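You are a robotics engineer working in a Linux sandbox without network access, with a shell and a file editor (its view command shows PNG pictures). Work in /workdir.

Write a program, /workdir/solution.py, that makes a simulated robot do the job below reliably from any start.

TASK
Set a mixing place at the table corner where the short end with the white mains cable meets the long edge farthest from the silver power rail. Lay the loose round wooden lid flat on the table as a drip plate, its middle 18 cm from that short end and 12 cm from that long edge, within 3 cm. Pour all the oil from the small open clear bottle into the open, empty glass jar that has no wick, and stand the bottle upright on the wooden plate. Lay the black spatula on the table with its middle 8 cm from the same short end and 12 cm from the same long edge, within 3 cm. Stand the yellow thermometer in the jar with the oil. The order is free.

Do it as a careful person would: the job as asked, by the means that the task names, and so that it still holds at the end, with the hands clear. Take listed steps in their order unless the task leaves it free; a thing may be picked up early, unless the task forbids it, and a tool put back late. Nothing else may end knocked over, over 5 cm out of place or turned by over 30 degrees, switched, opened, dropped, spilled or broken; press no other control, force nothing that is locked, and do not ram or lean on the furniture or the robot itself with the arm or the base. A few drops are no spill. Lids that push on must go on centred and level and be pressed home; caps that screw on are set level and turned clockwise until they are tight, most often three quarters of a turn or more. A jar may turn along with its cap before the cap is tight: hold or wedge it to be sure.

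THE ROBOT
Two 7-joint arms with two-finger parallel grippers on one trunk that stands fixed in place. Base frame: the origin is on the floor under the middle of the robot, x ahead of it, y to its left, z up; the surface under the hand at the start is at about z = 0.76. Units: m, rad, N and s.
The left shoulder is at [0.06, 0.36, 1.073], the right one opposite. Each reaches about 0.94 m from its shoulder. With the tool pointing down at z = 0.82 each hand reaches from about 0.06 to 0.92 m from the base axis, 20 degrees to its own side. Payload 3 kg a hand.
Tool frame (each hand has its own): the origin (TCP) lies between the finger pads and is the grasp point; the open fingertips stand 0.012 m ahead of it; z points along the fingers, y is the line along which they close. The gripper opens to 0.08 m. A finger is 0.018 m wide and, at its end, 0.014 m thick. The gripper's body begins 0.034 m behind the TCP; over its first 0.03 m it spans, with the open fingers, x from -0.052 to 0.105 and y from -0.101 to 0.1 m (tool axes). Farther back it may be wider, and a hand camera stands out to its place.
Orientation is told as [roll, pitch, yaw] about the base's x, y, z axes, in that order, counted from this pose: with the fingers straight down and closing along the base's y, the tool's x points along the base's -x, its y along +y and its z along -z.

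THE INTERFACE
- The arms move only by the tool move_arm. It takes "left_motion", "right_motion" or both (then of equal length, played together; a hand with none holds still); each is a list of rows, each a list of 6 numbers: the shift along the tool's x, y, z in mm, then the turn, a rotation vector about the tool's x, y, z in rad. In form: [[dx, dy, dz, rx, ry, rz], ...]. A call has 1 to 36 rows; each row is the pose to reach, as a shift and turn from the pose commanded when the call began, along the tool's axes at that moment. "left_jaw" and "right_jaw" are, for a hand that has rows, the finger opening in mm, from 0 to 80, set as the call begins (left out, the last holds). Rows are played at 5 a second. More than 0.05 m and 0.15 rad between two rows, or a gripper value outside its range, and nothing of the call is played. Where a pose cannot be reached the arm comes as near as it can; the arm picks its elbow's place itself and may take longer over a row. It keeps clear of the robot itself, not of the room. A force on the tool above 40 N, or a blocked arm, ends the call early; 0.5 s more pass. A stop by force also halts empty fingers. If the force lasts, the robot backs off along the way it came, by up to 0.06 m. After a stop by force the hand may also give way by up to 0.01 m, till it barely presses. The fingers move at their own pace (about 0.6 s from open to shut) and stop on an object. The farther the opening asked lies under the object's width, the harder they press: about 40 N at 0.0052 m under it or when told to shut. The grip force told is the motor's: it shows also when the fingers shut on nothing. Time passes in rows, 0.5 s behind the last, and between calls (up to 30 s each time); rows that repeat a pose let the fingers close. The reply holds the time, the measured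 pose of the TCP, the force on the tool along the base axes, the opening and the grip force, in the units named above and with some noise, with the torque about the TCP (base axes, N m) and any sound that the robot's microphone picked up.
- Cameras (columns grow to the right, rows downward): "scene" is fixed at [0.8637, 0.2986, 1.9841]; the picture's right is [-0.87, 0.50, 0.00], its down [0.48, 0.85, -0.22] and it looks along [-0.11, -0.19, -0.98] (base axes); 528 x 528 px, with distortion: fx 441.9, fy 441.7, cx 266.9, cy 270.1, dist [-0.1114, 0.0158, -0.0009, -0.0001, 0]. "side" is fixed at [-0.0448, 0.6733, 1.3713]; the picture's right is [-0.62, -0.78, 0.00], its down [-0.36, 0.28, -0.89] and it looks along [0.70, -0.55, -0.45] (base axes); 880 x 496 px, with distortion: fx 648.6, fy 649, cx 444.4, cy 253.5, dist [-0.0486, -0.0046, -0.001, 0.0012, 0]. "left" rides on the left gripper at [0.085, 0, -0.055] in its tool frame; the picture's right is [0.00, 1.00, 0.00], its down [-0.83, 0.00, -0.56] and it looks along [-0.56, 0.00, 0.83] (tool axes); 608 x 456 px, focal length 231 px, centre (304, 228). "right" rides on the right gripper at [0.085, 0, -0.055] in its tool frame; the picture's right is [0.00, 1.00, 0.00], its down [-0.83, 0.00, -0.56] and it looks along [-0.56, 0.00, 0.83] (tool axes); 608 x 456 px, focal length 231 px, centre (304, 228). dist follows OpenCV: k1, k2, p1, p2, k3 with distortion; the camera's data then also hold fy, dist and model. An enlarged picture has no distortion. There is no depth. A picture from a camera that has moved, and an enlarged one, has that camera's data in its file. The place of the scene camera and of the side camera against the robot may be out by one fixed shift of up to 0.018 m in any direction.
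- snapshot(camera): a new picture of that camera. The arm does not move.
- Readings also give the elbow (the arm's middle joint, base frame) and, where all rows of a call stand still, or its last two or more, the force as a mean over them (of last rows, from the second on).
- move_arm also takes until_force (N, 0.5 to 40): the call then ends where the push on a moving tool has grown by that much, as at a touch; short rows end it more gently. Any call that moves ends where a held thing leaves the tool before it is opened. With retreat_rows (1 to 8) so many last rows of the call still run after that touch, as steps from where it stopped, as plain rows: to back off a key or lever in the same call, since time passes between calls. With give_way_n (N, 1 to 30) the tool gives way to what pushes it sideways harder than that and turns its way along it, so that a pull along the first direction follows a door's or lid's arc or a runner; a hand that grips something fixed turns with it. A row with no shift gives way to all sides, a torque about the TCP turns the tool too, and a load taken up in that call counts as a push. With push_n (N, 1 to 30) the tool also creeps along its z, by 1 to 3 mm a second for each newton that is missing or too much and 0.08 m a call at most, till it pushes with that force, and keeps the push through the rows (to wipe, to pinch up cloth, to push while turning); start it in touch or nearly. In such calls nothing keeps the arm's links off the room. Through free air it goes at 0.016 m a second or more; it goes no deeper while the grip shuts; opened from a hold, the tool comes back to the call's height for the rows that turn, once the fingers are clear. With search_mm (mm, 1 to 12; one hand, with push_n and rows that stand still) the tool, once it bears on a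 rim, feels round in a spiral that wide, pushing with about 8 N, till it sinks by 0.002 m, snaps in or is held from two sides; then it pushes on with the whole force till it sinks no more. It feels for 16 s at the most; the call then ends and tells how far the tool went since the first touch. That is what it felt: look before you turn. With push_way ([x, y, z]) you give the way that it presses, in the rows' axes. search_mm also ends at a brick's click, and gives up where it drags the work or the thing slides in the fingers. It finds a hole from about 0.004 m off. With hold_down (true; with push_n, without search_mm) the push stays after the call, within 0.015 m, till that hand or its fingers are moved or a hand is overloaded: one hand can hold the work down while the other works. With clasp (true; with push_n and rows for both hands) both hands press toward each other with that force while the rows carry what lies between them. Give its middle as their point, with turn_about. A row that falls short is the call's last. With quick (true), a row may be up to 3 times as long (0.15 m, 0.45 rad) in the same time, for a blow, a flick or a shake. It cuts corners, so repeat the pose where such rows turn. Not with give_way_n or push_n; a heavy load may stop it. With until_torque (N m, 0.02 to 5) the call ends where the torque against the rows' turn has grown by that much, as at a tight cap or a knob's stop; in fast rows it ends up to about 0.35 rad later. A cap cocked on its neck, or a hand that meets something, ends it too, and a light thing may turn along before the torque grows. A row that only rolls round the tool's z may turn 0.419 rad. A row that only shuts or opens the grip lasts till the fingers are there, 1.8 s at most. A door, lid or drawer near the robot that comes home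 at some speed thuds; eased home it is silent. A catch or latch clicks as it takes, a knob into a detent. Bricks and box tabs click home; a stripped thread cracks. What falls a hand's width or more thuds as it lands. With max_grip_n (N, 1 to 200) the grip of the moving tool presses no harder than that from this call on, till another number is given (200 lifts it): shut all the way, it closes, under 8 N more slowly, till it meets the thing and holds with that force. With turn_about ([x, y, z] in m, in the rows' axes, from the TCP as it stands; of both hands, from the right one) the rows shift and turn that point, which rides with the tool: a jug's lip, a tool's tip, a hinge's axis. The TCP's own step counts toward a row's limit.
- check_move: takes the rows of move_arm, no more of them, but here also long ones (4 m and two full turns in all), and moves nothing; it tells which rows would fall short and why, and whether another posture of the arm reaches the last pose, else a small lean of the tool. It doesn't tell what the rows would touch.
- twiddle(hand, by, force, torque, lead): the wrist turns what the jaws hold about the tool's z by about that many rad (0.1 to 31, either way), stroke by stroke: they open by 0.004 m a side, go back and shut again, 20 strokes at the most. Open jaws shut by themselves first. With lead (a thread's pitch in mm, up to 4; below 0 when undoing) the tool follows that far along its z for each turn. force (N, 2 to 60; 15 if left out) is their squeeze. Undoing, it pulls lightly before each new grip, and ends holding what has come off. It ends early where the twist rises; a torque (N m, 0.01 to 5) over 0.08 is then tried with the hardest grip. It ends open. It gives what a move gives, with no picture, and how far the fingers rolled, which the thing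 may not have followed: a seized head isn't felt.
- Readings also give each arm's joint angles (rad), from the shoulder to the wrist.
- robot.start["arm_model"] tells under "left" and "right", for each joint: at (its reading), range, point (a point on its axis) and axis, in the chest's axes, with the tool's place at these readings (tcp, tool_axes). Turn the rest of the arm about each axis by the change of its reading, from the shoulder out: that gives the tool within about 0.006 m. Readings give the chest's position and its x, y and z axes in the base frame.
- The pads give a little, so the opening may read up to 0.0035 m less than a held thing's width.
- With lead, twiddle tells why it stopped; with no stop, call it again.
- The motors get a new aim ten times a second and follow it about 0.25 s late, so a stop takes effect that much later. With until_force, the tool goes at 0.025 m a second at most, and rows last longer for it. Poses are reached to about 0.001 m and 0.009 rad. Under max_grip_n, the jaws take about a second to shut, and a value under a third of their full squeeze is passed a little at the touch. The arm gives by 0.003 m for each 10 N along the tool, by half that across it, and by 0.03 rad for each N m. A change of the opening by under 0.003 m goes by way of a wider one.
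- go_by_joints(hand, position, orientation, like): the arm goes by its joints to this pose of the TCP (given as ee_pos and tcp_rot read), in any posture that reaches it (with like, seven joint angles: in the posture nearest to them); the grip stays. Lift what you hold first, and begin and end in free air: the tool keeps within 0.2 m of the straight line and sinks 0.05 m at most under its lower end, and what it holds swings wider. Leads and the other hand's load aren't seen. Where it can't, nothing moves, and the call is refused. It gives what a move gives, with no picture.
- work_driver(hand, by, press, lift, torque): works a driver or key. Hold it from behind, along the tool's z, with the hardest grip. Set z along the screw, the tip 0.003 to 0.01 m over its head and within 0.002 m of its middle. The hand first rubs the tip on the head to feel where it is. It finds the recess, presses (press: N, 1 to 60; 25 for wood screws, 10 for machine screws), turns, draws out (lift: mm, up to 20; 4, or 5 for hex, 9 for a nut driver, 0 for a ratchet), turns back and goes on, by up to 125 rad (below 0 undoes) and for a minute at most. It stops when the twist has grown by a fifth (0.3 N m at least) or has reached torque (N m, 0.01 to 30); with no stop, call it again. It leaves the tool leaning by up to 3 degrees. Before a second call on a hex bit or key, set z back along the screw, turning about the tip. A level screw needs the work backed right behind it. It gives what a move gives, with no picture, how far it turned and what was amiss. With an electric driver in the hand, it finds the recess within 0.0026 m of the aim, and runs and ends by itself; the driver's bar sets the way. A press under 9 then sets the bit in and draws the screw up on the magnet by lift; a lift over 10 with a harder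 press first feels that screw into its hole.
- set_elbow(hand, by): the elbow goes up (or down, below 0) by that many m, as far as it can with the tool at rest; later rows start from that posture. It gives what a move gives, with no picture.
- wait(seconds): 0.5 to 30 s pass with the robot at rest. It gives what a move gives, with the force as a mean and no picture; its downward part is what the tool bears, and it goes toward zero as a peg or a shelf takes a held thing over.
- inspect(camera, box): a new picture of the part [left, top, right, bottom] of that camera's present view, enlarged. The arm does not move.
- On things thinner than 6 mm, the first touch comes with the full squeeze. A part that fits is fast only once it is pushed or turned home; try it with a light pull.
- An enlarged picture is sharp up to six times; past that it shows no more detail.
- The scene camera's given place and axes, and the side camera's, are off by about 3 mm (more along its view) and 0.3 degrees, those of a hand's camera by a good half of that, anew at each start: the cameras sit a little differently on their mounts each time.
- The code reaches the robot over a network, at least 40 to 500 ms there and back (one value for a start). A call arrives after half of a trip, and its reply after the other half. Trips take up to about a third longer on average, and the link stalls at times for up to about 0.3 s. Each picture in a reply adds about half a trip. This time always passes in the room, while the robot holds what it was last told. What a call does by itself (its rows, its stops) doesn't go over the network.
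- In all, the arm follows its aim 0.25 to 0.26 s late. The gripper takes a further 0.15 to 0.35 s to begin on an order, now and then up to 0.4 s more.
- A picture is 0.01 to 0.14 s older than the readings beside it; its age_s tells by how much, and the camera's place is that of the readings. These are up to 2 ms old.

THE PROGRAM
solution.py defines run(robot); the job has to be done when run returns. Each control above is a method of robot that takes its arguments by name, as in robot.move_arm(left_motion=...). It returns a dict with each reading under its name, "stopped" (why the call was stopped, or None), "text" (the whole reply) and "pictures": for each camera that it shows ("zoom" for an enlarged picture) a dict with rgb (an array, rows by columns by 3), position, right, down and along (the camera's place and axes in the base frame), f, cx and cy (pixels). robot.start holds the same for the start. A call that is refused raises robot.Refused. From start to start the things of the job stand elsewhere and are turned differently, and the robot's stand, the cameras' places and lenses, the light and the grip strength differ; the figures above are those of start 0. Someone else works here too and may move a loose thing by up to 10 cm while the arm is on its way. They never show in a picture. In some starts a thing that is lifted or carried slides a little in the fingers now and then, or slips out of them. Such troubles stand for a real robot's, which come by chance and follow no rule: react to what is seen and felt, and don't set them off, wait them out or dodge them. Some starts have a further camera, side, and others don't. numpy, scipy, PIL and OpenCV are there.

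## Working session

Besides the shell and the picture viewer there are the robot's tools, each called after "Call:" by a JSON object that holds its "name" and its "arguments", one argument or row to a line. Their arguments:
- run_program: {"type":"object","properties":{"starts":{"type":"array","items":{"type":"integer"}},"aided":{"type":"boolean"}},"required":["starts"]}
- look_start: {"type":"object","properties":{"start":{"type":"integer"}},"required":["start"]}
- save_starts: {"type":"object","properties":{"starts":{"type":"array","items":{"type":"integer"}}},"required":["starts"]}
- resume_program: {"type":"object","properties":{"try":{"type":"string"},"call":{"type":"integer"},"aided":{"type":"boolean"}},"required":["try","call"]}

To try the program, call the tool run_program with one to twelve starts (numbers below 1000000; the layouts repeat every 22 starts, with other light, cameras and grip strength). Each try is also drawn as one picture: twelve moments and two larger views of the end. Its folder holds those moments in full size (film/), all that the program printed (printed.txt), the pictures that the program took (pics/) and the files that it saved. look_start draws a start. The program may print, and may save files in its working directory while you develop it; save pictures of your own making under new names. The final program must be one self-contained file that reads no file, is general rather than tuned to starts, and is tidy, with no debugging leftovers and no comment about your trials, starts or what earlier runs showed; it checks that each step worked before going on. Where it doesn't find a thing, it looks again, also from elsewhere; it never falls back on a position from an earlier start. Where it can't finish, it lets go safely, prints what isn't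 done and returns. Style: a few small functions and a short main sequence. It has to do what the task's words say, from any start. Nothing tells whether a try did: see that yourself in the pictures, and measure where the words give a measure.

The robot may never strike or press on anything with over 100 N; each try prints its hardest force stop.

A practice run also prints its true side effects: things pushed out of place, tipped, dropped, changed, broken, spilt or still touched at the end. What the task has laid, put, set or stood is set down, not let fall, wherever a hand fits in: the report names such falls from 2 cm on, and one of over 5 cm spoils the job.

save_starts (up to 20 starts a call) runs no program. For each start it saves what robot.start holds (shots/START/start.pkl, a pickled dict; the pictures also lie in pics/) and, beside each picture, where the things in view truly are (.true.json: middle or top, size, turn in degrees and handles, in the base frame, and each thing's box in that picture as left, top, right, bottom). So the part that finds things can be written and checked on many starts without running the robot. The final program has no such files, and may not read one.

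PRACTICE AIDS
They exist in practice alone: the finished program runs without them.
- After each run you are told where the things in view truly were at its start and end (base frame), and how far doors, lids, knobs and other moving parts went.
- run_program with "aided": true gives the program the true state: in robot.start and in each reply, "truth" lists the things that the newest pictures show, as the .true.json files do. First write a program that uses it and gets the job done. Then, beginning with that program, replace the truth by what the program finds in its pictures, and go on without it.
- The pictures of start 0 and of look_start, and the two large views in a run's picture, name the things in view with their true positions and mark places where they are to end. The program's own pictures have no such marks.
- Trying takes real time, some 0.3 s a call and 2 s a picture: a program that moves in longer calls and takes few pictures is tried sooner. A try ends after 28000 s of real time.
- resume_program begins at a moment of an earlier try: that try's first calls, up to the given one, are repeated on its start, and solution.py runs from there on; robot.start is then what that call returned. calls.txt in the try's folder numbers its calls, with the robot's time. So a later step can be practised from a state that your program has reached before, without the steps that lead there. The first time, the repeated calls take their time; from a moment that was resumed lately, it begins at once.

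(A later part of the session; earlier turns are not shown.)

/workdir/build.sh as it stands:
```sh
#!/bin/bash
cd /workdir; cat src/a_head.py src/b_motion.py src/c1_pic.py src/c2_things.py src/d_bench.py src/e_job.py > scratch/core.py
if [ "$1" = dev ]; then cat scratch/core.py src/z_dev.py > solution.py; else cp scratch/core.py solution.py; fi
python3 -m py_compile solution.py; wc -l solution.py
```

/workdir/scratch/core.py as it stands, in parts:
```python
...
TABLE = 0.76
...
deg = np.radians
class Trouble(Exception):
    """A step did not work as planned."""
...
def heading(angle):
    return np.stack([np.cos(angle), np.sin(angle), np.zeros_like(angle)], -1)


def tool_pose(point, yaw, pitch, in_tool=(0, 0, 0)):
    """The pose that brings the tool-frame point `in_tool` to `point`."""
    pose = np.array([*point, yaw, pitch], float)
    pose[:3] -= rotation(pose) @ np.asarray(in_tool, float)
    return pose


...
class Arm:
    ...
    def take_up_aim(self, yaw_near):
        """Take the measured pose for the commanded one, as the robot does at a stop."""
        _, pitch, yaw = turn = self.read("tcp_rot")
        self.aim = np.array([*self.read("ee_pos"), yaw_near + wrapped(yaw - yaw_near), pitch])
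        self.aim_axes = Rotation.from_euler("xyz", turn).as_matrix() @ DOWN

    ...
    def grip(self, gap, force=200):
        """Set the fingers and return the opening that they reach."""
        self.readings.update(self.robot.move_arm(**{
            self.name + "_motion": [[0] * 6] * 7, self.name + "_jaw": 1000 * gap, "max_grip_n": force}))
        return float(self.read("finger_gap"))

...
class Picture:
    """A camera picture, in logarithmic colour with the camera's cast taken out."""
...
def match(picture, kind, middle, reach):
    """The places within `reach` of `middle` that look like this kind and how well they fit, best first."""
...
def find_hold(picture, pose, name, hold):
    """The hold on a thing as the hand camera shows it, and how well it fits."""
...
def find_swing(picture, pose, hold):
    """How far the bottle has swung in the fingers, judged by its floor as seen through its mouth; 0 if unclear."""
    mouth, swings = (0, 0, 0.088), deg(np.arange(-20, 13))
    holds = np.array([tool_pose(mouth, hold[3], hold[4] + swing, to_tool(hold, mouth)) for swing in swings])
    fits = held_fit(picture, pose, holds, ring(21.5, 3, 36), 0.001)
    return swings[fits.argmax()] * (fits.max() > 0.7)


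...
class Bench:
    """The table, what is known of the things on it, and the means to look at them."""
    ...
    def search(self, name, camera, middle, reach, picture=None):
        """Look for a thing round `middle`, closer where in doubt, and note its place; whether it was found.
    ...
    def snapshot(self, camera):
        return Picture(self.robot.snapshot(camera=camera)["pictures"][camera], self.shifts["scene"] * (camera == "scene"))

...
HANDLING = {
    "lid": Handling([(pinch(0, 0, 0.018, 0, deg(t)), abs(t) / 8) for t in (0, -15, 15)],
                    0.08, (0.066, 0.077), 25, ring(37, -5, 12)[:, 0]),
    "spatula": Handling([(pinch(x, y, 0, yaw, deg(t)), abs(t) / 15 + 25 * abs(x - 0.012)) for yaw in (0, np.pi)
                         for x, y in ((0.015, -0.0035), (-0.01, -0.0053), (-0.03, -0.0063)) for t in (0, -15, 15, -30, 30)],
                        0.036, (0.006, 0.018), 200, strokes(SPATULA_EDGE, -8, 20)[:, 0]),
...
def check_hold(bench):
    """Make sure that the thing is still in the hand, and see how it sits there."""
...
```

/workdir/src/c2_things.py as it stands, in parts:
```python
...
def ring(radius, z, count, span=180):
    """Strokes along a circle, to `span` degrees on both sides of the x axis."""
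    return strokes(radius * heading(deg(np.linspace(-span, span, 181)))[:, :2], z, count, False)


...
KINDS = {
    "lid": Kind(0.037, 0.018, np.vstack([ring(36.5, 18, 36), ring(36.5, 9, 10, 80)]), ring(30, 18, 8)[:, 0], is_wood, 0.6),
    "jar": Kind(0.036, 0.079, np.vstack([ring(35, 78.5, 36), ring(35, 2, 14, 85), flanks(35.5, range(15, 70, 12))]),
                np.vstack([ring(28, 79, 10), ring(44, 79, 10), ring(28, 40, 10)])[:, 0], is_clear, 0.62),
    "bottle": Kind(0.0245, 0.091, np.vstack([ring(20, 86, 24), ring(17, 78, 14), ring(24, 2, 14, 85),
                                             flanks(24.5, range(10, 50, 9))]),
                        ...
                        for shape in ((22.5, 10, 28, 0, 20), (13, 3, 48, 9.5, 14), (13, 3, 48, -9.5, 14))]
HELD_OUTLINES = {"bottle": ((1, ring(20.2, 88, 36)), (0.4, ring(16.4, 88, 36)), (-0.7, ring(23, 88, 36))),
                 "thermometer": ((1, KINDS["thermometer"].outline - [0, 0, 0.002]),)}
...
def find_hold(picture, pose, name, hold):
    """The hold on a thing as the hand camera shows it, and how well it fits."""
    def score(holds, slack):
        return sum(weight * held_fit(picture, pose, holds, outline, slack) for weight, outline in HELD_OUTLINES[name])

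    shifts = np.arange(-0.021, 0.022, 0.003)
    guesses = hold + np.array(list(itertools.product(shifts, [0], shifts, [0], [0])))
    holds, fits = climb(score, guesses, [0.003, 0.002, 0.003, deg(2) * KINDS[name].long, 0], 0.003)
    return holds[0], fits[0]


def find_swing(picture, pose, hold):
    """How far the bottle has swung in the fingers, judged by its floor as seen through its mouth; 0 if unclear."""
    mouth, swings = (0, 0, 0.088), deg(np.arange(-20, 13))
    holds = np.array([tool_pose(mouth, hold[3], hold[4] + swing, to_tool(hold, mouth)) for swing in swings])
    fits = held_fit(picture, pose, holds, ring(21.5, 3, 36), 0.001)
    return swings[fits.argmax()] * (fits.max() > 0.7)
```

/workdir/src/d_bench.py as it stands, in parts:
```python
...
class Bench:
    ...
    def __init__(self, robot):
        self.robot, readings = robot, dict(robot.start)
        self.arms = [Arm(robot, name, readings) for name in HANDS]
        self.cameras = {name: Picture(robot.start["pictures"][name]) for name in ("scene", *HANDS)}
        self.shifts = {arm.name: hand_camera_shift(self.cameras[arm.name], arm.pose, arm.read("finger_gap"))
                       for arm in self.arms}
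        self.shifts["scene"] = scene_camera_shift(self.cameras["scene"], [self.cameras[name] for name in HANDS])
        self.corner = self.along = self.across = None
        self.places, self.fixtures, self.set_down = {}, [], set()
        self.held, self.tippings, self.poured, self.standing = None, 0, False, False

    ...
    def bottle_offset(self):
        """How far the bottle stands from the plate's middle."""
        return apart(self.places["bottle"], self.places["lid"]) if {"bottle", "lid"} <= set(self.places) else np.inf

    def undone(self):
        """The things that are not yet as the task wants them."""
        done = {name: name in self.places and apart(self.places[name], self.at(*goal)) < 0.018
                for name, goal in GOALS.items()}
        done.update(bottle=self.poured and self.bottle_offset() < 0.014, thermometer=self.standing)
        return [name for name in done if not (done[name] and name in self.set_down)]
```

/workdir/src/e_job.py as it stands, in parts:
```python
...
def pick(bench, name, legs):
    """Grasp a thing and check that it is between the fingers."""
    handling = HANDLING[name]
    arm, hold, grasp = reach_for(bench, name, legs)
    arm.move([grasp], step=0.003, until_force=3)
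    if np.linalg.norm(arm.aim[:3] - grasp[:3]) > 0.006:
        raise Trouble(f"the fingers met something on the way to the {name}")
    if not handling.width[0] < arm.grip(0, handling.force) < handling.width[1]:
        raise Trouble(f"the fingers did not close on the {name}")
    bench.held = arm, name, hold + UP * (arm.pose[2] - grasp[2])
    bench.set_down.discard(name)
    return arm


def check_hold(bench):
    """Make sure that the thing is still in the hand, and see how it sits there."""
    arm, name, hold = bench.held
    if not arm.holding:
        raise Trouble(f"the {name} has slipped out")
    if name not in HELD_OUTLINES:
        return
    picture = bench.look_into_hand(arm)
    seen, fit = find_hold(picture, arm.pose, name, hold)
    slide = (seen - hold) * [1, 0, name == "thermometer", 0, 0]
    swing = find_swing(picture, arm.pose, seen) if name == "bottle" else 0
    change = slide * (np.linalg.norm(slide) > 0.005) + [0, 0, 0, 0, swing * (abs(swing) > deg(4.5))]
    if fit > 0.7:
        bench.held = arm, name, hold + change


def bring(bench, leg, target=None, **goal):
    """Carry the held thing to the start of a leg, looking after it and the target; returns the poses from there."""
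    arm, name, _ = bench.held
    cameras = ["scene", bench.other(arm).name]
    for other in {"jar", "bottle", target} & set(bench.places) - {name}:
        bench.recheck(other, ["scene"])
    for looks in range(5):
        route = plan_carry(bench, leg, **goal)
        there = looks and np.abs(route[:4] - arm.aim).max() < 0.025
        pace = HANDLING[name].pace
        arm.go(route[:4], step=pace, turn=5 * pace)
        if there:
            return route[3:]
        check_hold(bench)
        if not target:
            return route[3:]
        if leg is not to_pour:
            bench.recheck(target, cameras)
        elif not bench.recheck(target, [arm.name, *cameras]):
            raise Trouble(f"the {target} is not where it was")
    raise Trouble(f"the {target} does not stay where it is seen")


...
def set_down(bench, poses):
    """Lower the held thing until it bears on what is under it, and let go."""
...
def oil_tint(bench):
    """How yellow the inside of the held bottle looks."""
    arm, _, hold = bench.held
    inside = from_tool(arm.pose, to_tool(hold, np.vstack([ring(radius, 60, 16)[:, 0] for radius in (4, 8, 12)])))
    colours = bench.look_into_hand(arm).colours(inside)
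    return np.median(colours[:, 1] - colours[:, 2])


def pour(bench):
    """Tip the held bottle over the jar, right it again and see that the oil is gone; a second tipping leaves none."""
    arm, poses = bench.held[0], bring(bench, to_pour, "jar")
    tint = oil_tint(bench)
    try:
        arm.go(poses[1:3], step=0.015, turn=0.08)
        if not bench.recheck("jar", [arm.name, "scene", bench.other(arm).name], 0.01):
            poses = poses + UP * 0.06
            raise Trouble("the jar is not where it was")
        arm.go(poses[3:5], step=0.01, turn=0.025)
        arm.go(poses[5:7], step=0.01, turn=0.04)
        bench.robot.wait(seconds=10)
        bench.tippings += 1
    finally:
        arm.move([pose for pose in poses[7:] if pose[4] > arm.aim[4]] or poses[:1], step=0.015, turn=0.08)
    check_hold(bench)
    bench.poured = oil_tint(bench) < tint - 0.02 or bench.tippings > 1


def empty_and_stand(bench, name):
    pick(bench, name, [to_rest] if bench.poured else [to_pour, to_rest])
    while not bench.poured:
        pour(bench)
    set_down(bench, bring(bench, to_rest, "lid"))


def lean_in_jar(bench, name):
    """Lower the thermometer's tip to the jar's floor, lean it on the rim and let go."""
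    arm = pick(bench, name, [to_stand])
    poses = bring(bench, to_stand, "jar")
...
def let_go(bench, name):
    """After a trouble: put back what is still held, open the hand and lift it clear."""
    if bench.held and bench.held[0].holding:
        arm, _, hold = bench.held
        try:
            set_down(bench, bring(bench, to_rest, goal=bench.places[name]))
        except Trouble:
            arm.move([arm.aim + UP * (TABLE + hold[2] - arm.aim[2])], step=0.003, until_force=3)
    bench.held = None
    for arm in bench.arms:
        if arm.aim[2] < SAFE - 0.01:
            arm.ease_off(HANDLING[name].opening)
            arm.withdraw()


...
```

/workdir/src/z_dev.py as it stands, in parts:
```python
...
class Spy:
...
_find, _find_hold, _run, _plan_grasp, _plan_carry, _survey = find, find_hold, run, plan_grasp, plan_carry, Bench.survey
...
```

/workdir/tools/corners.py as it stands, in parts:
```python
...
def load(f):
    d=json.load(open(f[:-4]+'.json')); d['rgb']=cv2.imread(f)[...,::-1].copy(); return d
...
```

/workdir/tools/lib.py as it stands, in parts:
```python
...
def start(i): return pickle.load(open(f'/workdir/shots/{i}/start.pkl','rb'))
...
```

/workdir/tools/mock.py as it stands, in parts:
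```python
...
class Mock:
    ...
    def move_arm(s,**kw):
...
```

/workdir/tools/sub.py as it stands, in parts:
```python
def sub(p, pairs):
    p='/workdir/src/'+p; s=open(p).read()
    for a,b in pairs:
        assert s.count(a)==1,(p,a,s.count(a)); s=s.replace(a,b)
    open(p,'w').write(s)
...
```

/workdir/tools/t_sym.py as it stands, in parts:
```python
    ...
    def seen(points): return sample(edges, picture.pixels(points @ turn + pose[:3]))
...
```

View /workdir/runs/037_start300/film.png

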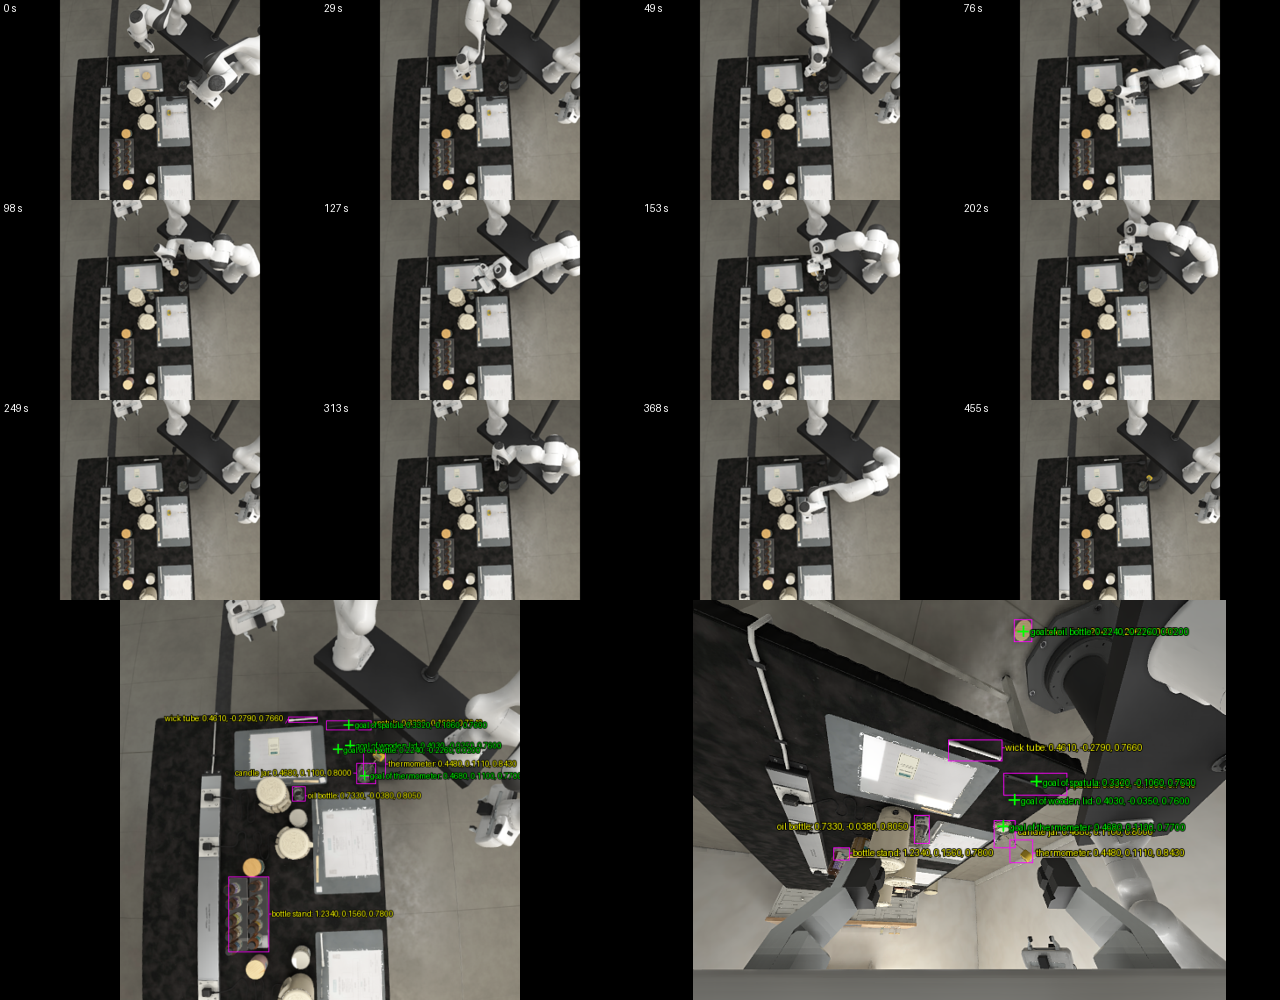

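```bash
cd /workdir; python3 - <<'E'
from PIL import Image, ImageDraw
import glob,json
d='runs/037_start300/'
calls=[l.split() for l in open(d+'calls.txt')]
I=[c[0] for c in calls if c[3]=='inspect']
Z=sorted(glob.glob(d+'pics/*_zoom.png')); print(len(I),len(Z))
sel=[(int(i),f) for i,f in zip(I,Z) if 89<=int(i)<=122]
S=Image.new('RGB',(5*340,4*300))
for k,(i,f) in enumerate(sel[:20]):
    j=json.load(open(f[:-4]+'.json')); print(i,f[-12:],j['position'])
    im=Image.open(f).convert('RGB'); im.thumbnail((336,296)); ImageDraw.Draw(im).text((3,3),f'call {i}',fill=(255,255,0)); S.paste(im,((k%5)*340,(k//5)*300))
S.save('view/a.png')
E
```

```text
105 105
89 111_zoom.png [0.4178, 0.0274, 0.9696]
90 112_zoom.png [0.4179, 0.0275, 0.9696]
91 113_zoom.png [0.8554, 0.2231, 2.0498]
92 114_zoom.png [0.8554, 0.2231, 2.0498]
95 118_zoom.png [0.4021, -0.0444, 0.9759]
96 119_zoom.png [0.8554, 0.2231, 2.0498]
97 120_zoom.png [0.8554, 0.2231, 2.0498]
98 121_zoom.png [0.3847, -0.5922, 1.1426]
101 124_zoom.png [0.3845, -0.094, 0.9763]
102 125_zoom.png [0.8554, 0.2231, 2.0498]
105 128_zoom.png [0.3595, -0.1389, 0.9762]
106 129_zoom.png [0.8554, 0.2231, 2.0498]
113 137_zoom.png [0.3317, -0.1612, 0.9761]
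114 138_zoom.png [0.8554, 0.2231, 2.0498]
115 139_zoom.png [0.8554, 0.2231, 2.0498]
116 140_zoom.png [0.3847, -0.5921, 1.1426]
119 144_zoom.png [0.2938, -0.1804, 0.9757]
120 145_zoom.png [0.8554, 0.2231, 2.0498]
121 146_zoom.png [0.3847, -0.5921, 1.1425]
122 147_zoom.png [0.8554, 0.2231, 2.0498]
```

View /workdir/view/a.png

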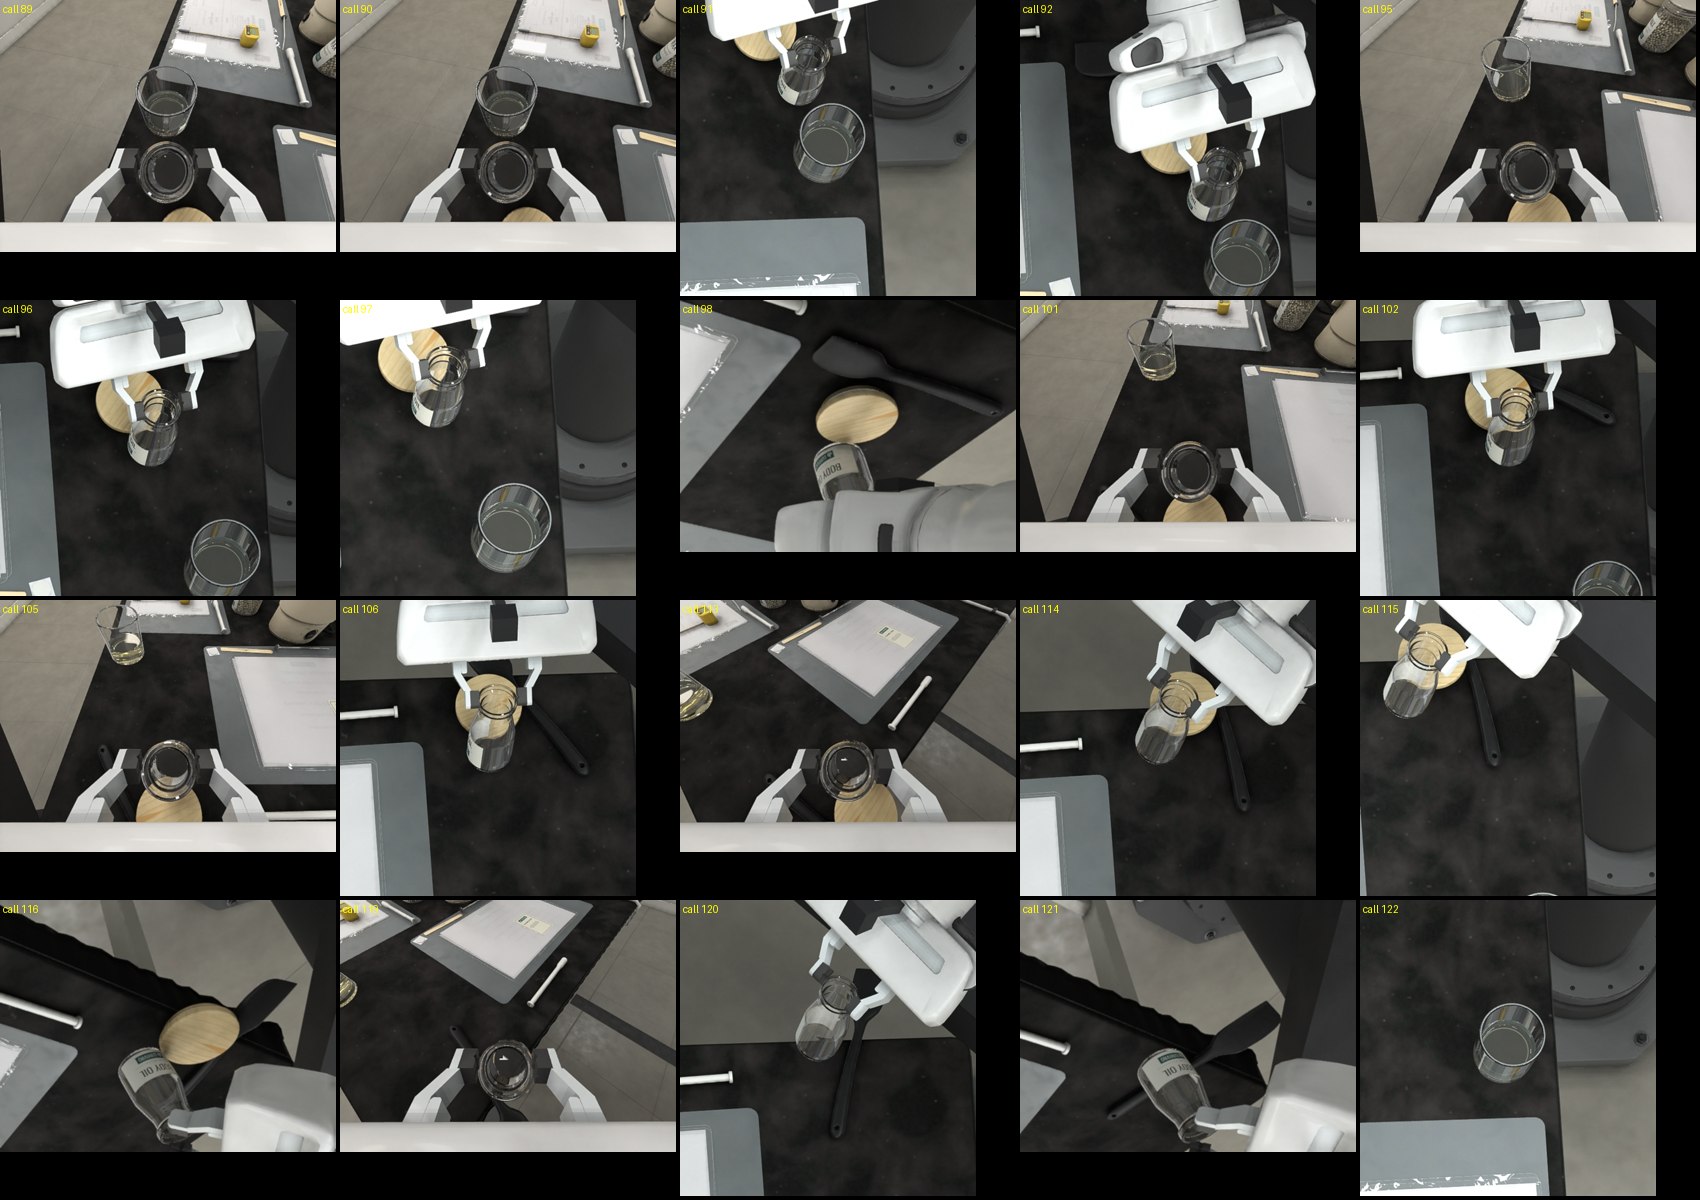

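```bash
cd /workdir; cat > solution.py <<'E'
def run(robot):
    s = robot.start
    print({k: s[k] for k in s if k.startswith("left_") and k[5:] in ("ee_pos", "tcp_rot", "finger_gap", "grip_force", "contact_force")})
    r = robot.snapshot(camera="scene")
    print([t for t in r.get("truth", []) if t["name"] in ("wooden lid", "oil bottle")])
    robot.snapshot(camera="right")
E
```

```text
(no output)
```

Call:
{"name": "resume_program", "arguments": {
  "try": "037_start300",
  "call": 94,
  "aided": true
}}

```text
start 300: the program ran to its end; ended at 192 s after 2 calls; force stops 0; side effects: oil is still touched; picture: runs/038_start300/film.png
truly, at the start (base frame, m): wooden lid middle [0.608, -0.198, 0.771], turned -135.0 degrees; class table top [1.132, 0.381, 0.76], turned -135.0 degrees; oil bottle middle [0.711, -0.031, 0.805], turned -43.0 degrees; candle jar middle [0.468, 0.11, 0.8], turned -82.0 degrees; spatula middle [0.568, 0.149, 0.765], turned -45.0 degrees; thermometer middle [0.666, 0.225, 0.775], turned -135.0 degrees; jar top [0.468, 0.11, 0.77], turned -82.0 degrees; bottle stand middle [1.234, 0.156, 0.78], turned -135.0 degrees; melter lid middle [0.804, -0.1, 0.938], turned -127.0 degrees; wick tube middle [0.461, -0.279, 0.766], turned -132.0 degrees; care card middle [0.646, -0.283, 0.762], turned -43.0 degrees; laminated menu middle [0.651, -0.229, 0.761], turned -43.0 degrees; laminated guide middle [0.654, -0.231, 0.762], turned -44.0 degrees; work mat middle [0.663, -0.23, 0.76], turned -43.0 degrees; probe cap middle [0.614, 0.277, 0.766], turned -135.0 degrees; melter handle middle [0.813, -0.031, 0.875], turned to 0.0 degrees (shut 0.0, open 132.0)
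truly, at the end (base frame, m): wooden lid middle [0.39, -0.088, 0.768], turned -152.0 degrees; class table top [1.132, 0.381, 0.76], turned -135.0 degrees; oil bottle middle [0.412, -0.035, 0.82], turned 41.0 degrees; candle jar middle [0.468, 0.11, 0.8], turned -82.0 degrees; spatula middle [0.336, -0.107, 0.764], turned -47.0 degrees; thermometer middle [0.666, 0.225, 0.775], turned -135.0 degrees; jar top [0.468, 0.11, 0.77], turned -82.0 degrees; bottle stand middle [1.234, 0.156, 0.78], turned -135.0 degrees; wick sticker middle [0.609, -0.014, 0.762], turned -121.0 degrees; sticker backing middle [0.609, -0.013, 0.761], turned -121.0 degrees; wick tube middle [0.461, -0.279, 0.766], turned -132.0 degrees; wick holder middle [0.664, -0.062, 0.762], turned -48.0 degrees; laminated menu middle [0.651, -0.229, 0.761], turned -43.0 degrees; laminated guide middle [0.654, -0.231, 0.762], turned -44.0 degrees; work mat middle [0.663, -0.23, 0.76], turned -43.0 degrees; wick tube middle [0.721, 0.059, 0.767], turned -42.0 degrees
truly, parts that move: melter handle turns from 0 (shut) to 132 (open) degrees: 0 at the start, 0 to 0 on the way, 0 at the end; melter heat switch turns from 0 (shut) to 14 (open) degrees: -0 at the start, -0 to -0 on the way, -0 at the end; melter handle turns from 0 (shut) to 132 (open) degrees: 0 at the start, 0 to 0 on the way, 0 at the end; melter handle turns from 0 (shut) to 132 (open) degrees: 0 at the start, 0 to 0 on the way, 0 at the end
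{'left_ee_pos': [0.407, -0.0375, 0.8746], 'left_tcp_rot': [0.005, 1.084, -2.155], 'left_contact_force': [-0.5, 0.6, -0.7], 'left_finger_gap': 0.0388, 'left_grip_force': 41.0}
[{'name': 'wooden lid', 'centre': [0.39, -0.088, 0.768], 'size': [0.074, 0.074, 0.017], 'yaw': -152.0, 'tilt': 0, 'foot_top_z': [0.76, 0.777]}, {'name': 'oil bottle', 'centre': [0.412, -0.035, 0.82], 'size': [0.049, 0.049, 0.091], 'yaw': 41.0, 'tilt': 6, 'foot_top_z': [0.771, 0.868]}]
```

Call:
{"name": "resume_program", "arguments": {
  "try": "037_start300",
  "call": 77,
  "aided": true
}}

```text
start 300: the program ran to its end; ended at 152 s after 2 calls; force stops 0; side effects: oil is still touched; picture: runs/039_start300/film.png
truly, at the start (base frame, m): wooden lid middle [0.608, -0.198, 0.771], turned -135.0 degrees; class table top [1.132, 0.381, 0.76], turned -135.0 degrees; oil bottle middle [0.711, -0.031, 0.805], turned -43.0 degrees; candle jar middle [0.468, 0.11, 0.8], turned -82.0 degrees; spatula middle [0.568, 0.149, 0.765], turned -45.0 degrees; thermometer middle [0.666, 0.225, 0.775], turned -135.0 degrees; jar top [0.468, 0.11, 0.77], turned -82.0 degrees; bottle stand middle [1.234, 0.156, 0.78], turned -135.0 degrees; melter lid middle [0.804, -0.1, 0.938], turned -127.0 degrees; wick tube middle [0.461, -0.279, 0.766], turned -132.0 degrees; care card middle [0.646, -0.283, 0.762], turned -43.0 degrees; laminated menu middle [0.651, -0.229, 0.761], turned -43.0 degrees; laminated guide middle [0.654, -0.231, 0.762], turned -44.0 degrees; work mat middle [0.663, -0.23, 0.76], turned -43.0 degrees; probe cap middle [0.614, 0.277, 0.766], turned -135.0 degrees; melter handle middle [0.813, -0.031, 0.875], turned to 0.0 degrees (shut 0.0, open 132.0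)
truly, at the end (base frame, m): wooden lid middle [0.407, -0.037, 0.768], turned -142.0 degrees; class table top [1.132, 0.381, 0.76], turned -135.0 degrees; oil bottle middle [0.423, 0.031, 0.813], turned 43.0 degrees; candle jar middle [0.468, 0.11, 0.8], turned -82.0 degrees; spatula middle [0.336, -0.107, 0.764], turned -47.0 degrees; thermometer middle [0.666, 0.225, 0.775], turned -135.0 degrees; jar top [0.468, 0.11, 0.77], turned -82.0 degrees; bottle stand middle [1.234, 0.156, 0.78], turned -135.0 degrees; wick sticker middle [0.609, -0.014, 0.762], turned -121.0 degrees; sticker backing middle [0.609, -0.013, 0.761], turned -121.0 degrees; wick holder middle [0.664, -0.062, 0.762], turned -48.0 degrees; wick tube middle [0.721, 0.059, 0.767], turned -42.0 degrees; probe cap middle [0.614, 0.277, 0.766], turned -135.0 degrees; wick tube middle [0.461, -0.279, 0.766], turned -132.0 degrees; laminated menu middle [0.651, -0.229, 0.761], turned -43.0 degrees; laminated guide middle [0.654, -0.231, 0.762], turned -44.0 degrees
truly, parts that move: melter handle turns from 0 (shut) to 132 (open) degrees: 0 at the start, 0 to 0 on the way, 0 at the end; melter heat switch turns from 0 (shut) to 14 (open) degrees: -0 at the start, -0 to -0 on the way, -0 at the end; melter handle turns from 0 (shut) to 132 (open) degrees: 0 at the start, 0 to 0 on the way, 0 at the end; melter handle turns from 0 (shut) to 132 (open) degrees: 0 at the start, 0 to 0 on the way, 0 at the end
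{'left_ee_pos': [0.4199, 0.0318, 0.8681], 'left_tcp_rot': [0.009, 1.082, -2.119], 'left_contact_force': [-0.5, 0.6, -1.2], 'left_finger_gap': 0.0392, 'left_grip_force': 40.6}
[{'name': 'wooden lid', 'centre': [0.407, -0.037, 0.768], 'size': [0.074, 0.074, 0.017], 'yaw': -142.0, 'tilt': 0, 'foot_top_z': [0.76, 0.777]}, {'name': 'oil bottle', 'centre': [0.423, 0.031, 0.813], 'size': [0.049, 0.049, 0.091], 'yaw': 43.0, 'tilt': 3, 'foot_top_z': [0.766, 0.861]}]
```

```bash
cd /workdir; ./build.sh; cat > tools/slide.py <<'E'
import sys; sys.path.insert(0,'/workdir/scratch')
from core import *
import json,glob
from PIL import Image
def pic(f):
    d=json.load(open(f[:-4]+'.json')); d['rgb']=np.array(Image.open(f).convert('RGB')); return Picture(d)
def pose_of(P):
    r,dn,al=P.axes.T; x=-0.828*dn-0.561*al; z=-0.561*dn+0.828*al
    yaw=np.arctan2(-r[0],r[1]); pitch=np.arctan2(-z@heading(yaw),-z[2])
    return tool_pose(P.position,yaw,pitch,(0.085,0,-0.055))
if __name__=='__main__':
    d='/workdir/runs/037_start300/'
    calls=[l.split() for l in open(d+'calls.txt')]
    Z=dict(zip([int(c[0]) for c in calls if c[3]=='inspect'],sorted(glob.glob(d+'pics/*_zoom.png'))))
    hold=HANDLING['bottle'].holds[1][0]; print(hold)
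    for i in (78,82,89,95,101,105,113,119,126):
        P=pic(Z[i]); pose=pose_of(P); h,fit=find_hold(P,pose,'bottle',hold)
        print(i,np.round(pose,4),round(float(fit),2),np.round((h-hold)[:3]*1000,1),round(np.degrees(find_swing(P,pose,h))))
E
python3 tools/slide.py
python3 - <<'E'
import glob,re,numpy as np
# bottle: seen z change against the true one, and true slides over time
rows=[]
for d in sorted(glob.glob('/workdir/runs/0*/log.txt')):
    if int(d.split('/')[-2][:3])<15: continue
    tcp=None; c=None; hist=[]; g=0
    for l in open(d):
        m=re.match(r'(\d+) t=\S+ move_arm.* p(\[.*?\]) r(\[.*?\]) .*gap (\S+) g(\S+)',l)
        if m: n=int(m[1]); tcp=np.array(eval(m[2])); rot=eval(m[3]); g=float(m[5]); gap=float(m[4])
        m=re.search(r'TRUTH.*oil bottle (\[.*?\]) y\S+ t(\d+)',l)
        if m: c=np.array(eval(m[1])); tilt=int(m[2])
        m=re.search(r'HOLD bottle fit (\S+) .* now \[(.*)\]',l)
        if m and c is not None:
            now=np.array(m[2].split(),float); rows.append((d.split('/')[-2],n,float(m[1]),now[2]*1000,(tcp[2]-c[2])*1000+45.5,tilt))
A=np.array([r[2:] for r in rows]); print(len(A)); e=A[:,1]-A[:,2]
print('seen-true percentiles',np.percentile(e,[0,1,5,25,50,75,95,99,100]).round(1)); print('true hold z',np.percentile(A[:,2],[0,1,5,25,50,75,95,99,100]).round(1)); print('seen',np.percentile(A[:,1],[0,1,5,25,50,75,95,99,100]).round(1))
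for r in rows:
    if r[4]>79 or r[3]>79: print(r[0],r[1],r[2],round(r[3],1),round(r[4],1),r[5])
E
```

```text
1233 solution.py
[0.0017659  0.         0.07493894 0.         1.08210414]
78 [ 0.4197  0.0323  0.8685 -2.1262  1.0817] 1.22 [ 0.4  0.8 21. ] 0
82 [ 0.4217  0.0342  0.8685 -2.1177  1.0824] 1.22 [ 0.   0.5 21.4] 0
89 [ 0.422   0.0344  0.8687 -2.1133  1.0774] 1.25 [ 0.4  0.8 21.4] 0
95 [ 0.407  -0.0371  0.875  -2.1597  1.0836] 1.18 [ 0.8  1.  21. ] 0
101 [ 0.3897 -0.0874  0.8754 -2.2459  1.0795] 1.27 [ 0.8  0.8 21.4] 0
105 [ 0.3651 -0.1328  0.8753 -2.3198  1.0785] 1.07 [ 2.6  0.5 20.6] 0
113 [ 0.3403 -0.1614  0.8752  3.1126  1.0813] 1.05 [ 2.3 -0.2 21. ] 0
119 [ 0.3023 -0.1812  0.8748  3.0424  1.0805] 0.96 [ 1.5  1.  19.1] 0
126 [ 0.7124 -0.0304  0.863   3.1227  1.0928] 1.21 [ 1.1  0.2 21. ] 0
192
seen-true percentiles [-10.5  -9.4  -7.2  -4.6  -3.4  -1.9   0.1   1.2   8.2]
true hold z [73.1 73.3 73.7 74.5 74.9 75.4 76.4 87.7 89. ]
seen [65.3 66.8 68.2 70.2 71.6 73.  75.2 82.1 83.2]
016_start18 62 1.26 77.8 88.3 2
016_start18 72 1.22 78.5 87.6 3
016_start18 78 1.31 79.6 89.0 3
019_start33 72 1.22 82.1 83.7 1
019_start33 83 1.24 83.2 83.2 2
019_start33 89 1.16 81.7 83.5 2
020_start40 168 1.03 82.3 74.1 0
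```

```bash
cd /workdir; cp -r src scratch/src_v3; python3 - <<'E'
import sys; sys.path.insert(0,'tools')
from sub import sub
sub('c2_things.py',[('((1, ring(20.2, 88, 36)), (0.4, ring(16.4, 88, 36)), (-0.7, ring(23, 88, 36)))','((1, ring(20.2, 91, 36)), (0.4, ring(16.4, 91, 36)), (-0.7, ring(23, 91, 36)))'),
('''    shifts = np.arange(-0.021, 0.022, 0.003)
    guesses = hold + np.array(list(itertools.product(shifts, [0], shifts, [0], [0])))
''','''    shifts = np.arange(-0.021, 0.022, 0.003)
    guesses = hold + np.array(list(itertools.product(shifts, [0], [*shifts, 0.024, 0.027], [0], [0])))
'''),
('mouth, swings = (0, 0, 0.088)','mouth, swings = (0, 0, KINDS["bottle"].height)'),
('ring(21.5, 3, 36), 0.001','ring(21.5, 6, 36), 0.001')])
sub('d_bench.py',[('self.places, self.fixtures, self.set_down = {}, [], set()','self.places, self.came_from, self.fixtures, self.set_down = {}, {}, [], set()'),
('done.update(bottle=self.poured and self.bottle_offset() < 0.014,','done.update(bottle=self.poured and done["lid"] and self.bottle_offset() < 0.014,')])
sub('e_job.py',[('''    bench.set_down.discard(name)
''','''    bench.came_from.setdefault(name, bench.places[name])
    bench.set_down.discard(name)
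'''),
('[1, 0, name == "thermometer", 0, 0]','[1, 0, name == "thermometer" or seen[2] > hold[2], 0, 0]'),
('''    for looks in range(5):
''','''    for looks in range(5):
        if target == "lid" and target in bench.undone():
            raise Trouble("the lid is out of place")
'''),
('''def pour(bench):
    """Tip the held bottle over the jar, right it again and see that the oil is gone; a second tipping leaves none."""
    arm, poses = bench.held[0], bring(bench, to_pour, "jar")
    tint = oil_tint(bench)
''','''def pour(bench, poses):
    """Tip the held bottle over the jar, right it again and see that the oil is gone; a second tipping leaves none."""
    arm, tint = bench.held[0], oil_tint(bench)
'''),
('''def empty_and_stand(bench, name):
    pick(bench, name, [to_rest] if bench.poured else [to_pour, to_rest])
    while not bench.poured:
        pour(bench)
''','''def empty_and_stand(bench, name):
    """Pour and stand the bottle on the plate; one that has slid down to the fingertips goes there first, for a new grip."""
    pick(bench, name, [to_rest] if bench.poured else [to_pour, to_rest])
    while not bench.poured:
        poses = bring(bench, to_pour, "jar")
        _, _, hold = bench.held
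        if hold[2] > KINDS[name].height:
            break
        pour(bench, poses)
'''),
('goal=bench.places[name]))','goal=bench.came_from[name]))')])
E
./build.sh dev; python3 tools/slide.py
cat > tools/holds.py <<'E'
import sys; sys.path.insert(0,'/workdir/tools')
from kshow import *
from multiprocessing import Pool
def one(f):
    k=load(f); h,fit=find_hold(k['picture'],k['pose'],k['name'],k['hold'])
    t=k['truth'].get('oil bottle')
    return f,k['name'],fit,(h-k['hold'])[0]*1000,(h-k['hold'])[2]*1000,(k['pose'][2]-t['centre'][2])*1000+45.5-k['hold'][2]*1000,np.degrees(find_swing(k['picture'],k['pose'],h)) if k['name']=='bottle' else 0
if __name__=='__main__':
    fs=[f for r in ('016','018','019','023','028','036') for f in glob.glob(f'/workdir/runs/{r}_*/k_*hold_*.pkl')]
    with Pool(2) as p: R=p.map(one,fs)
    for n in ('bottle','thermometer'):
        A=np.array([r[2:] for r in R if r[1]==n]); print(n,len(A)); print(np.percentile(A,[0,5,50,95,100],axis=0).T.round(2))
    for r in R:
        if r[1]=='bottle' and (r[4]>4 or r[5]>4) or r[1]!='bottle' and r[4]>15: print(r[0][14:],np.round(r[2:],1))
E
python3 tools/holds.py
```

```text
1316 solution.py
[0.0017659  0.         0.07493894 0.         1.08210414]
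78 [ 0.4197  0.0323  0.8685 -2.1262  1.0817] 1.21 [ 0.4  0.8 24. ] 0
82 [ 0.4217  0.0342  0.8685 -2.1177  1.0824] 1.22 [ 0.   0.5 24.4] 0
89 [ 0.422   0.0344  0.8687 -2.1133  1.0774] 1.25 [ 0.4  0.8 24.4] 0
95 [ 0.407  -0.0371  0.875  -2.1597  1.0836] 1.19 [ 0.8  1.  24.4] 0
101 [ 0.3897 -0.0874  0.8754 -2.2459  1.0795] 1.27 [ 0.8  0.8 24.4] 0
105 [ 0.3651 -0.1328  0.8753 -2.3198  1.0785] 1.07 [ 2.6  0.5 24. ] 0
113 [ 0.3403 -0.1614  0.8752  3.1126  1.0813] 1.05 [ 2.3 -0.2 24. ] 0
119 [ 0.3023 -0.1812  0.8748  3.0424  1.0805] 0.96 [ 1.5  1.  22.1] 0
126 [ 0.7124 -0.0304  0.863   3.1227  1.0928] 1.21 [ 1.1  0.2 24. ] 0
bottle 120
[[ 1.01  1.09  1.21  1.31  1.39]
 [-2.25 -0.75  0.75  2.25  3.38]
 [-5.25 -3.39  0.38  3.75 12.  ]
 [-2.7  -0.71  0.    8.57 12.  ]
 [-8.   -3.05  0.    1.    2.  ]]
thermometer 42
[[  0.78   0.8    0.89   0.94   0.96]
 [ -6.38  -3.38  -1.5    1.46   2.62]
 [ -6.75  -6.36  -3.     1.11   9.  ]
 [232.63 243.71 245.1  247.   248.2 ]
 [  0.     0.     0.     0.     0.  ]]
016_start18/k_063_hold_bott.pkl [ 1.3 -0.7  3.8 11.3 -3. ]
016_start18/k_073_hold_bott.pkl [ 1.2 -0.4  4.5 10.6 -3. ]
016_start18/k_079_hold_bott.pkl [ 1.3 -1.1  5.6 12.  -0. ]
016_start16/k_082_hold_bott.pkl [1.3 1.9 3.4 5.1 1. ]
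016_start16/k_076_hold_bott.pkl [1.2 0.  3.  5.4 0. ]
016_start17/k_072_hold_bott.pkl [1.2 0.  3.4 8.1 0. ]
016_start17/k_080_hold_bott.pkl [ 1.1  0.   1.9  8.6 -1. ]
018_start24/k_080_hold_bott.pkl [ 1.2 -0.4  2.3  6.8 -6. ]
018_start24/k_074_hold_bott.pkl [ 1.2  0.4  3.4  6.5 -5. ]
018_start30/k_080_hold_bott.pkl [1.2 0.4 2.3 6.2 0. ]
018_start30/k_074_hold_bott.pkl [1.2 0.4 2.3 5.8 0. ]
018_start28/k_063_hold_bott.pkl [1.2 1.5 3.4 7.1 1. ]
018_start28/k_047_hold_bott.pkl [ 1.2  0.   2.6  7.5 -0. ]
018_start28/k_057_hold_bott.pkl [1.2 0.  2.6 7.  0. ]
019_start33/k_073_hold_bott.pkl [ 1.2  0.  10.9  9.5 -0. ]
019_start33/k_090_hold_bott.pkl [ 1.2 -0.4 10.5  9.3 -2. ]
019_start33/k_084_hold_bott.pkl [ 1.2  1.1 12.   9.  -0. ]
```

Call:
{"name": "run_program", "arguments": {
  "starts": [300],
  "aided": true
}}

```text
start 300: the program ran to its end; ended at 287 s after 150 calls; force stops 0; side effects: none; picture: runs/040_start300/film.png
truly, at the start (base frame, m): wooden lid middle [0.608, -0.198, 0.771], turned -135.0 degrees; class table top [1.132, 0.381, 0.76], turned -135.0 degrees; oil bottle middle [0.711, -0.031, 0.805], turned -43.0 degrees; candle jar middle [0.468, 0.11, 0.8], turned -82.0 degrees; spatula middle [0.568, 0.149, 0.765], turned -45.0 degrees; thermometer middle [0.666, 0.225, 0.775], turned -135.0 degrees; jar top [0.468, 0.11, 0.77], turned -82.0 degrees; bottle stand middle [1.234, 0.156, 0.78], turned -135.0 degrees; melter lid middle [0.804, -0.1, 0.938], turned -127.0 degrees; wick tube middle [0.461, -0.279, 0.766], turned -132.0 degrees; care card middle [0.646, -0.283, 0.762], turned -43.0 degrees; laminated menu middle [0.651, -0.229, 0.761], turned -43.0 degrees; laminated guide middle [0.654, -0.231,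 0.762], turned -44.0 degrees; work mat middle [0.663, -0.23, 0.76], turned -43.0 degrees; probe cap middle [0.614, 0.277, 0.766], turned -135.0 degrees; melter handle middle [0.813, -0.031, 0.875], turned to 0.0 degrees (shut 0.0, open 132.0)
truly, at the end (base frame, m): wooden lid middle [0.406, -0.037, 0.768], turned -142.0 degrees; class table top [1.132, 0.381, 0.76], turned -135.0 degrees; oil bottle middle [0.402, -0.043, 0.822], turned 32.0 degrees; candle jar middle [0.468, 0.11, 0.8], turned -82.0 degrees; spatula middle [0.336, -0.107, 0.764], turned -47.0 degrees; thermometer middle [0.448, 0.106, 0.843], turned 102.0 degrees; jar top [0.468, 0.11, 0.77], turned -82.0 degrees; bottle stand middle [1.234, 0.156, 0.78], turned -135.0 degrees; wick tube middle [0.461, -0.279, 0.766], turned -132.0 degrees
truly, parts that move: melter handle turns from 0 (shut) to 132 (open) degrees: 0 at the start, 0 to 0 on the way, 0 at the end; melter heat switch turns from 0 (shut) to 14 (open) degrees: -0 at the start, -0 to -0 on the way, -0 at the end; power button slides from 0 (shut) to 1 (open) mm: -0 at the start, -0 to -0 on the way, -0 at the end; unit button slides from 0 (shut) to 1 (open) mm: -0 at the start, -0 to -0 on the way, -0 at the end; melter handle turns from 0 (shut) to 132 (open) degrees: 0 at the start, 0 to 0 on the way, 0 at the end; melter handle turns from 0 (shut) to 132 (open) degrees: 0 at the start, 0 to 0 on the way, 0 at the end; melter handle turns from 0 (shut) to 132 (open) degrees: 0 at the start, 0 to 0 on the way, 0 at the end
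The mixing place is set.
```

```bash
cd /workdir; python3 tools/brief.py $(ls runs | tail -1)
```

```text
== 040_start300 
  12 lid right x0.000 yaw76 p0 [21 gap 0.0722] [27 touch z 0.7762] 
  37 spatula left x0.015 yaw-45 p30 [46 gap 0.0094] <56 spatula d0.11 r0.02 LOW 0.51/0.44 e10> 
  63 bottle left x0.002 yaw-196 p62 [72 gap 0.0389] [hold 1.22 0.8,-0.2,1.1 -0.d] sw0 tint0.044 [hold 1.09 1.5,0.,0.8 -0.d] sw0 tint-0.010 [hold 1.06 1.1,0.,0.8 -0.d] sw0 [101 touch z 0.8524] <104 bottle d0.19 0.79 ERR7> 
  114 thermometer left x0.000 yaw-42 p8 [123 gap 0.0448] [hold 0.91 -0.4,0.2,-0.7 -0.d] [138 touch z 0.897] <145 BYJOINTS [0.881, -1.264, -1.018, 2.419, -0.675, 1.468, -0.937]>
```

Call:
{"name": "save_starts", "arguments": {
  "starts": [300]
}}

```text
shots/300: start.pkl, pics/000_scene.true.json, pics/000_right.true.json, pics/000_left.true.json, pics/000_side.true.json
```

```bash
cd /workdir; cat > src/zz_resume.py <<'E'
def run(robot):
    global _spy, Bench, pick
    now = robot.start
    _spy = Spy(robot)
    _spy.start = _pickle.load(open('/workdir/shots/300/start.pkl', 'rb'))
    bench = Bench(_spy); left, right = bench.arms
    left.readings.update(now); left.take_up_aim(-2.1); right.take_up_aim(1.2)
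    u = heading(deg(45)); v = heading(deg(-45))
    bench.corner, bench.along, bench.across = np.array([1.132, 0.381, TABLE]) - 0.99 * u - 0.341 * v, u, v
    P = lambda x, y, a=0: np.array([x, y, TABLE, a])
    bench.places = dict(lid=P(0.407, -0.037), jar=P(0.468, 0.11), bottle=P(0.711, -0.031), spatula=P(0.336, -0.107, deg(-47)),
                        thermometer=P(0.715, 0.274, deg(-135)))
    bench.fixtures = [('melter', P(0.81, -0.098)), ('melter', P(0.895, 0.108)), ('closed jar', P(0.81, 0.035))]
    bench.set_down = {'lid', 'spatula'}; bench.came_from['bottle'] = bench.places['bottle']
    bench.held = left, 'bottle', HANDLING['bottle'].holds[1][0]
    bench.poured = now['t'] > 180
    real_pick, real_survey = pick, bench.survey
    def once(*a):
        global pick
        pick = real_pick
        if bench.poured: check_hold(bench)
    def first(): bench.survey = real_survey
    pick, bench.survey, Bench = once, first, lambda robot: bench
    _run(_spy)
E
./build.sh dev; cat src/zz_resume.py >> solution.py
```

```text
1316 solution.py
```

Call:
{"name": "resume_program", "arguments": {
  "try": "037_start300",
  "call": 77,
  "aided": true
}}

```text
start 300: the program ran to its end; ended at 332 s after 94 calls; force stops 0; side effects: none; picture: runs/042_start300/film.png
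truly, at the start (base frame, m): wooden lid middle [0.608, -0.198, 0.771], turned -135.0 degrees; class table top [1.132, 0.381, 0.76], turned -135.0 degrees; oil bottle middle [0.711, -0.031, 0.805], turned -43.0 degrees; candle jar middle [0.468, 0.11, 0.8], turned -82.0 degrees; spatula middle [0.568, 0.149, 0.765], turned -45.0 degrees; thermometer middle [0.666, 0.225, 0.775], turned -135.0 degrees; jar top [0.468, 0.11, 0.77], turned -82.0 degrees; bottle stand middle [1.234, 0.156, 0.78], turned -135.0 degrees; melter lid middle [0.804, -0.1, 0.938], turned -127.0 degrees; wick tube middle [0.461, -0.279, 0.766], turned -132.0 degrees; care card middle [0.646, -0.283, 0.762], turned -43.0 degrees; laminated menu middle [0.651, -0.229, 0.761], turned -43.0 degrees; laminated guide middle [0.654, -0.231, 0.762], turned -44.0 degrees; work mat middle [0.663, -0.23, 0.76], turned -43.0 degrees; probe cap middle [0.614, 0.277, 0.766], turned -135.0 degrees; melter handle middle [0.813, -0.031, 0.875], turned to 0.0 degrees (shut 0.0, open 132.0)
truly, at the end (base frame, m): wooden lid middle [0.407, -0.037, 0.768], turned -142.0 degrees; class table top [1.132, 0.381, 0.76], turned -135.0 degrees; oil bottle middle [0.408, -0.038, 0.822], turned 2.0 degrees; candle jar middle [0.468, 0.11, 0.8], turned -82.0 degrees; spatula middle [0.336, -0.107, 0.764], turned -47.0 degrees; thermometer middle [0.448, 0.105, 0.843], turned 103.0 degrees; jar top [0.468, 0.11, 0.77], turned -82.0 degrees; bottle stand middle [1.234, 0.156, 0.78], turned -135.0 degrees; wick tube middle [0.461, -0.279, 0.766], turned -132.0 degrees
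truly, parts that move: melter handle turns from 0 (shut) to 132 (open) degrees: 0 at the start, 0 to 0 on the way, 0 at the end; melter handle turns from 0 (shut) to 132 (open) degrees: 0 at the start, 0 to 0 on the way, 0 at the end; melter handle turns from 0 (shut) to 132 (open) degrees: 0 at the start, 0 to 0 on the way, 0 at the end; melter heat switch turns from 0 (shut) to 14 (open) degrees: -0 at the start, -0 to -0 on the way, -0 at the end; power button slides from 0 (shut) to 1 (open) mm: -0 at the start, -0 to -0 on the way, -0 at the end; unit button slides from 0 (shut) to 1 (open) mm: -0 at the start, -0 to -0 on the way, -0 at the end
The bottle has to wait: the bottle has slipped out.
The mixing place is set.
```

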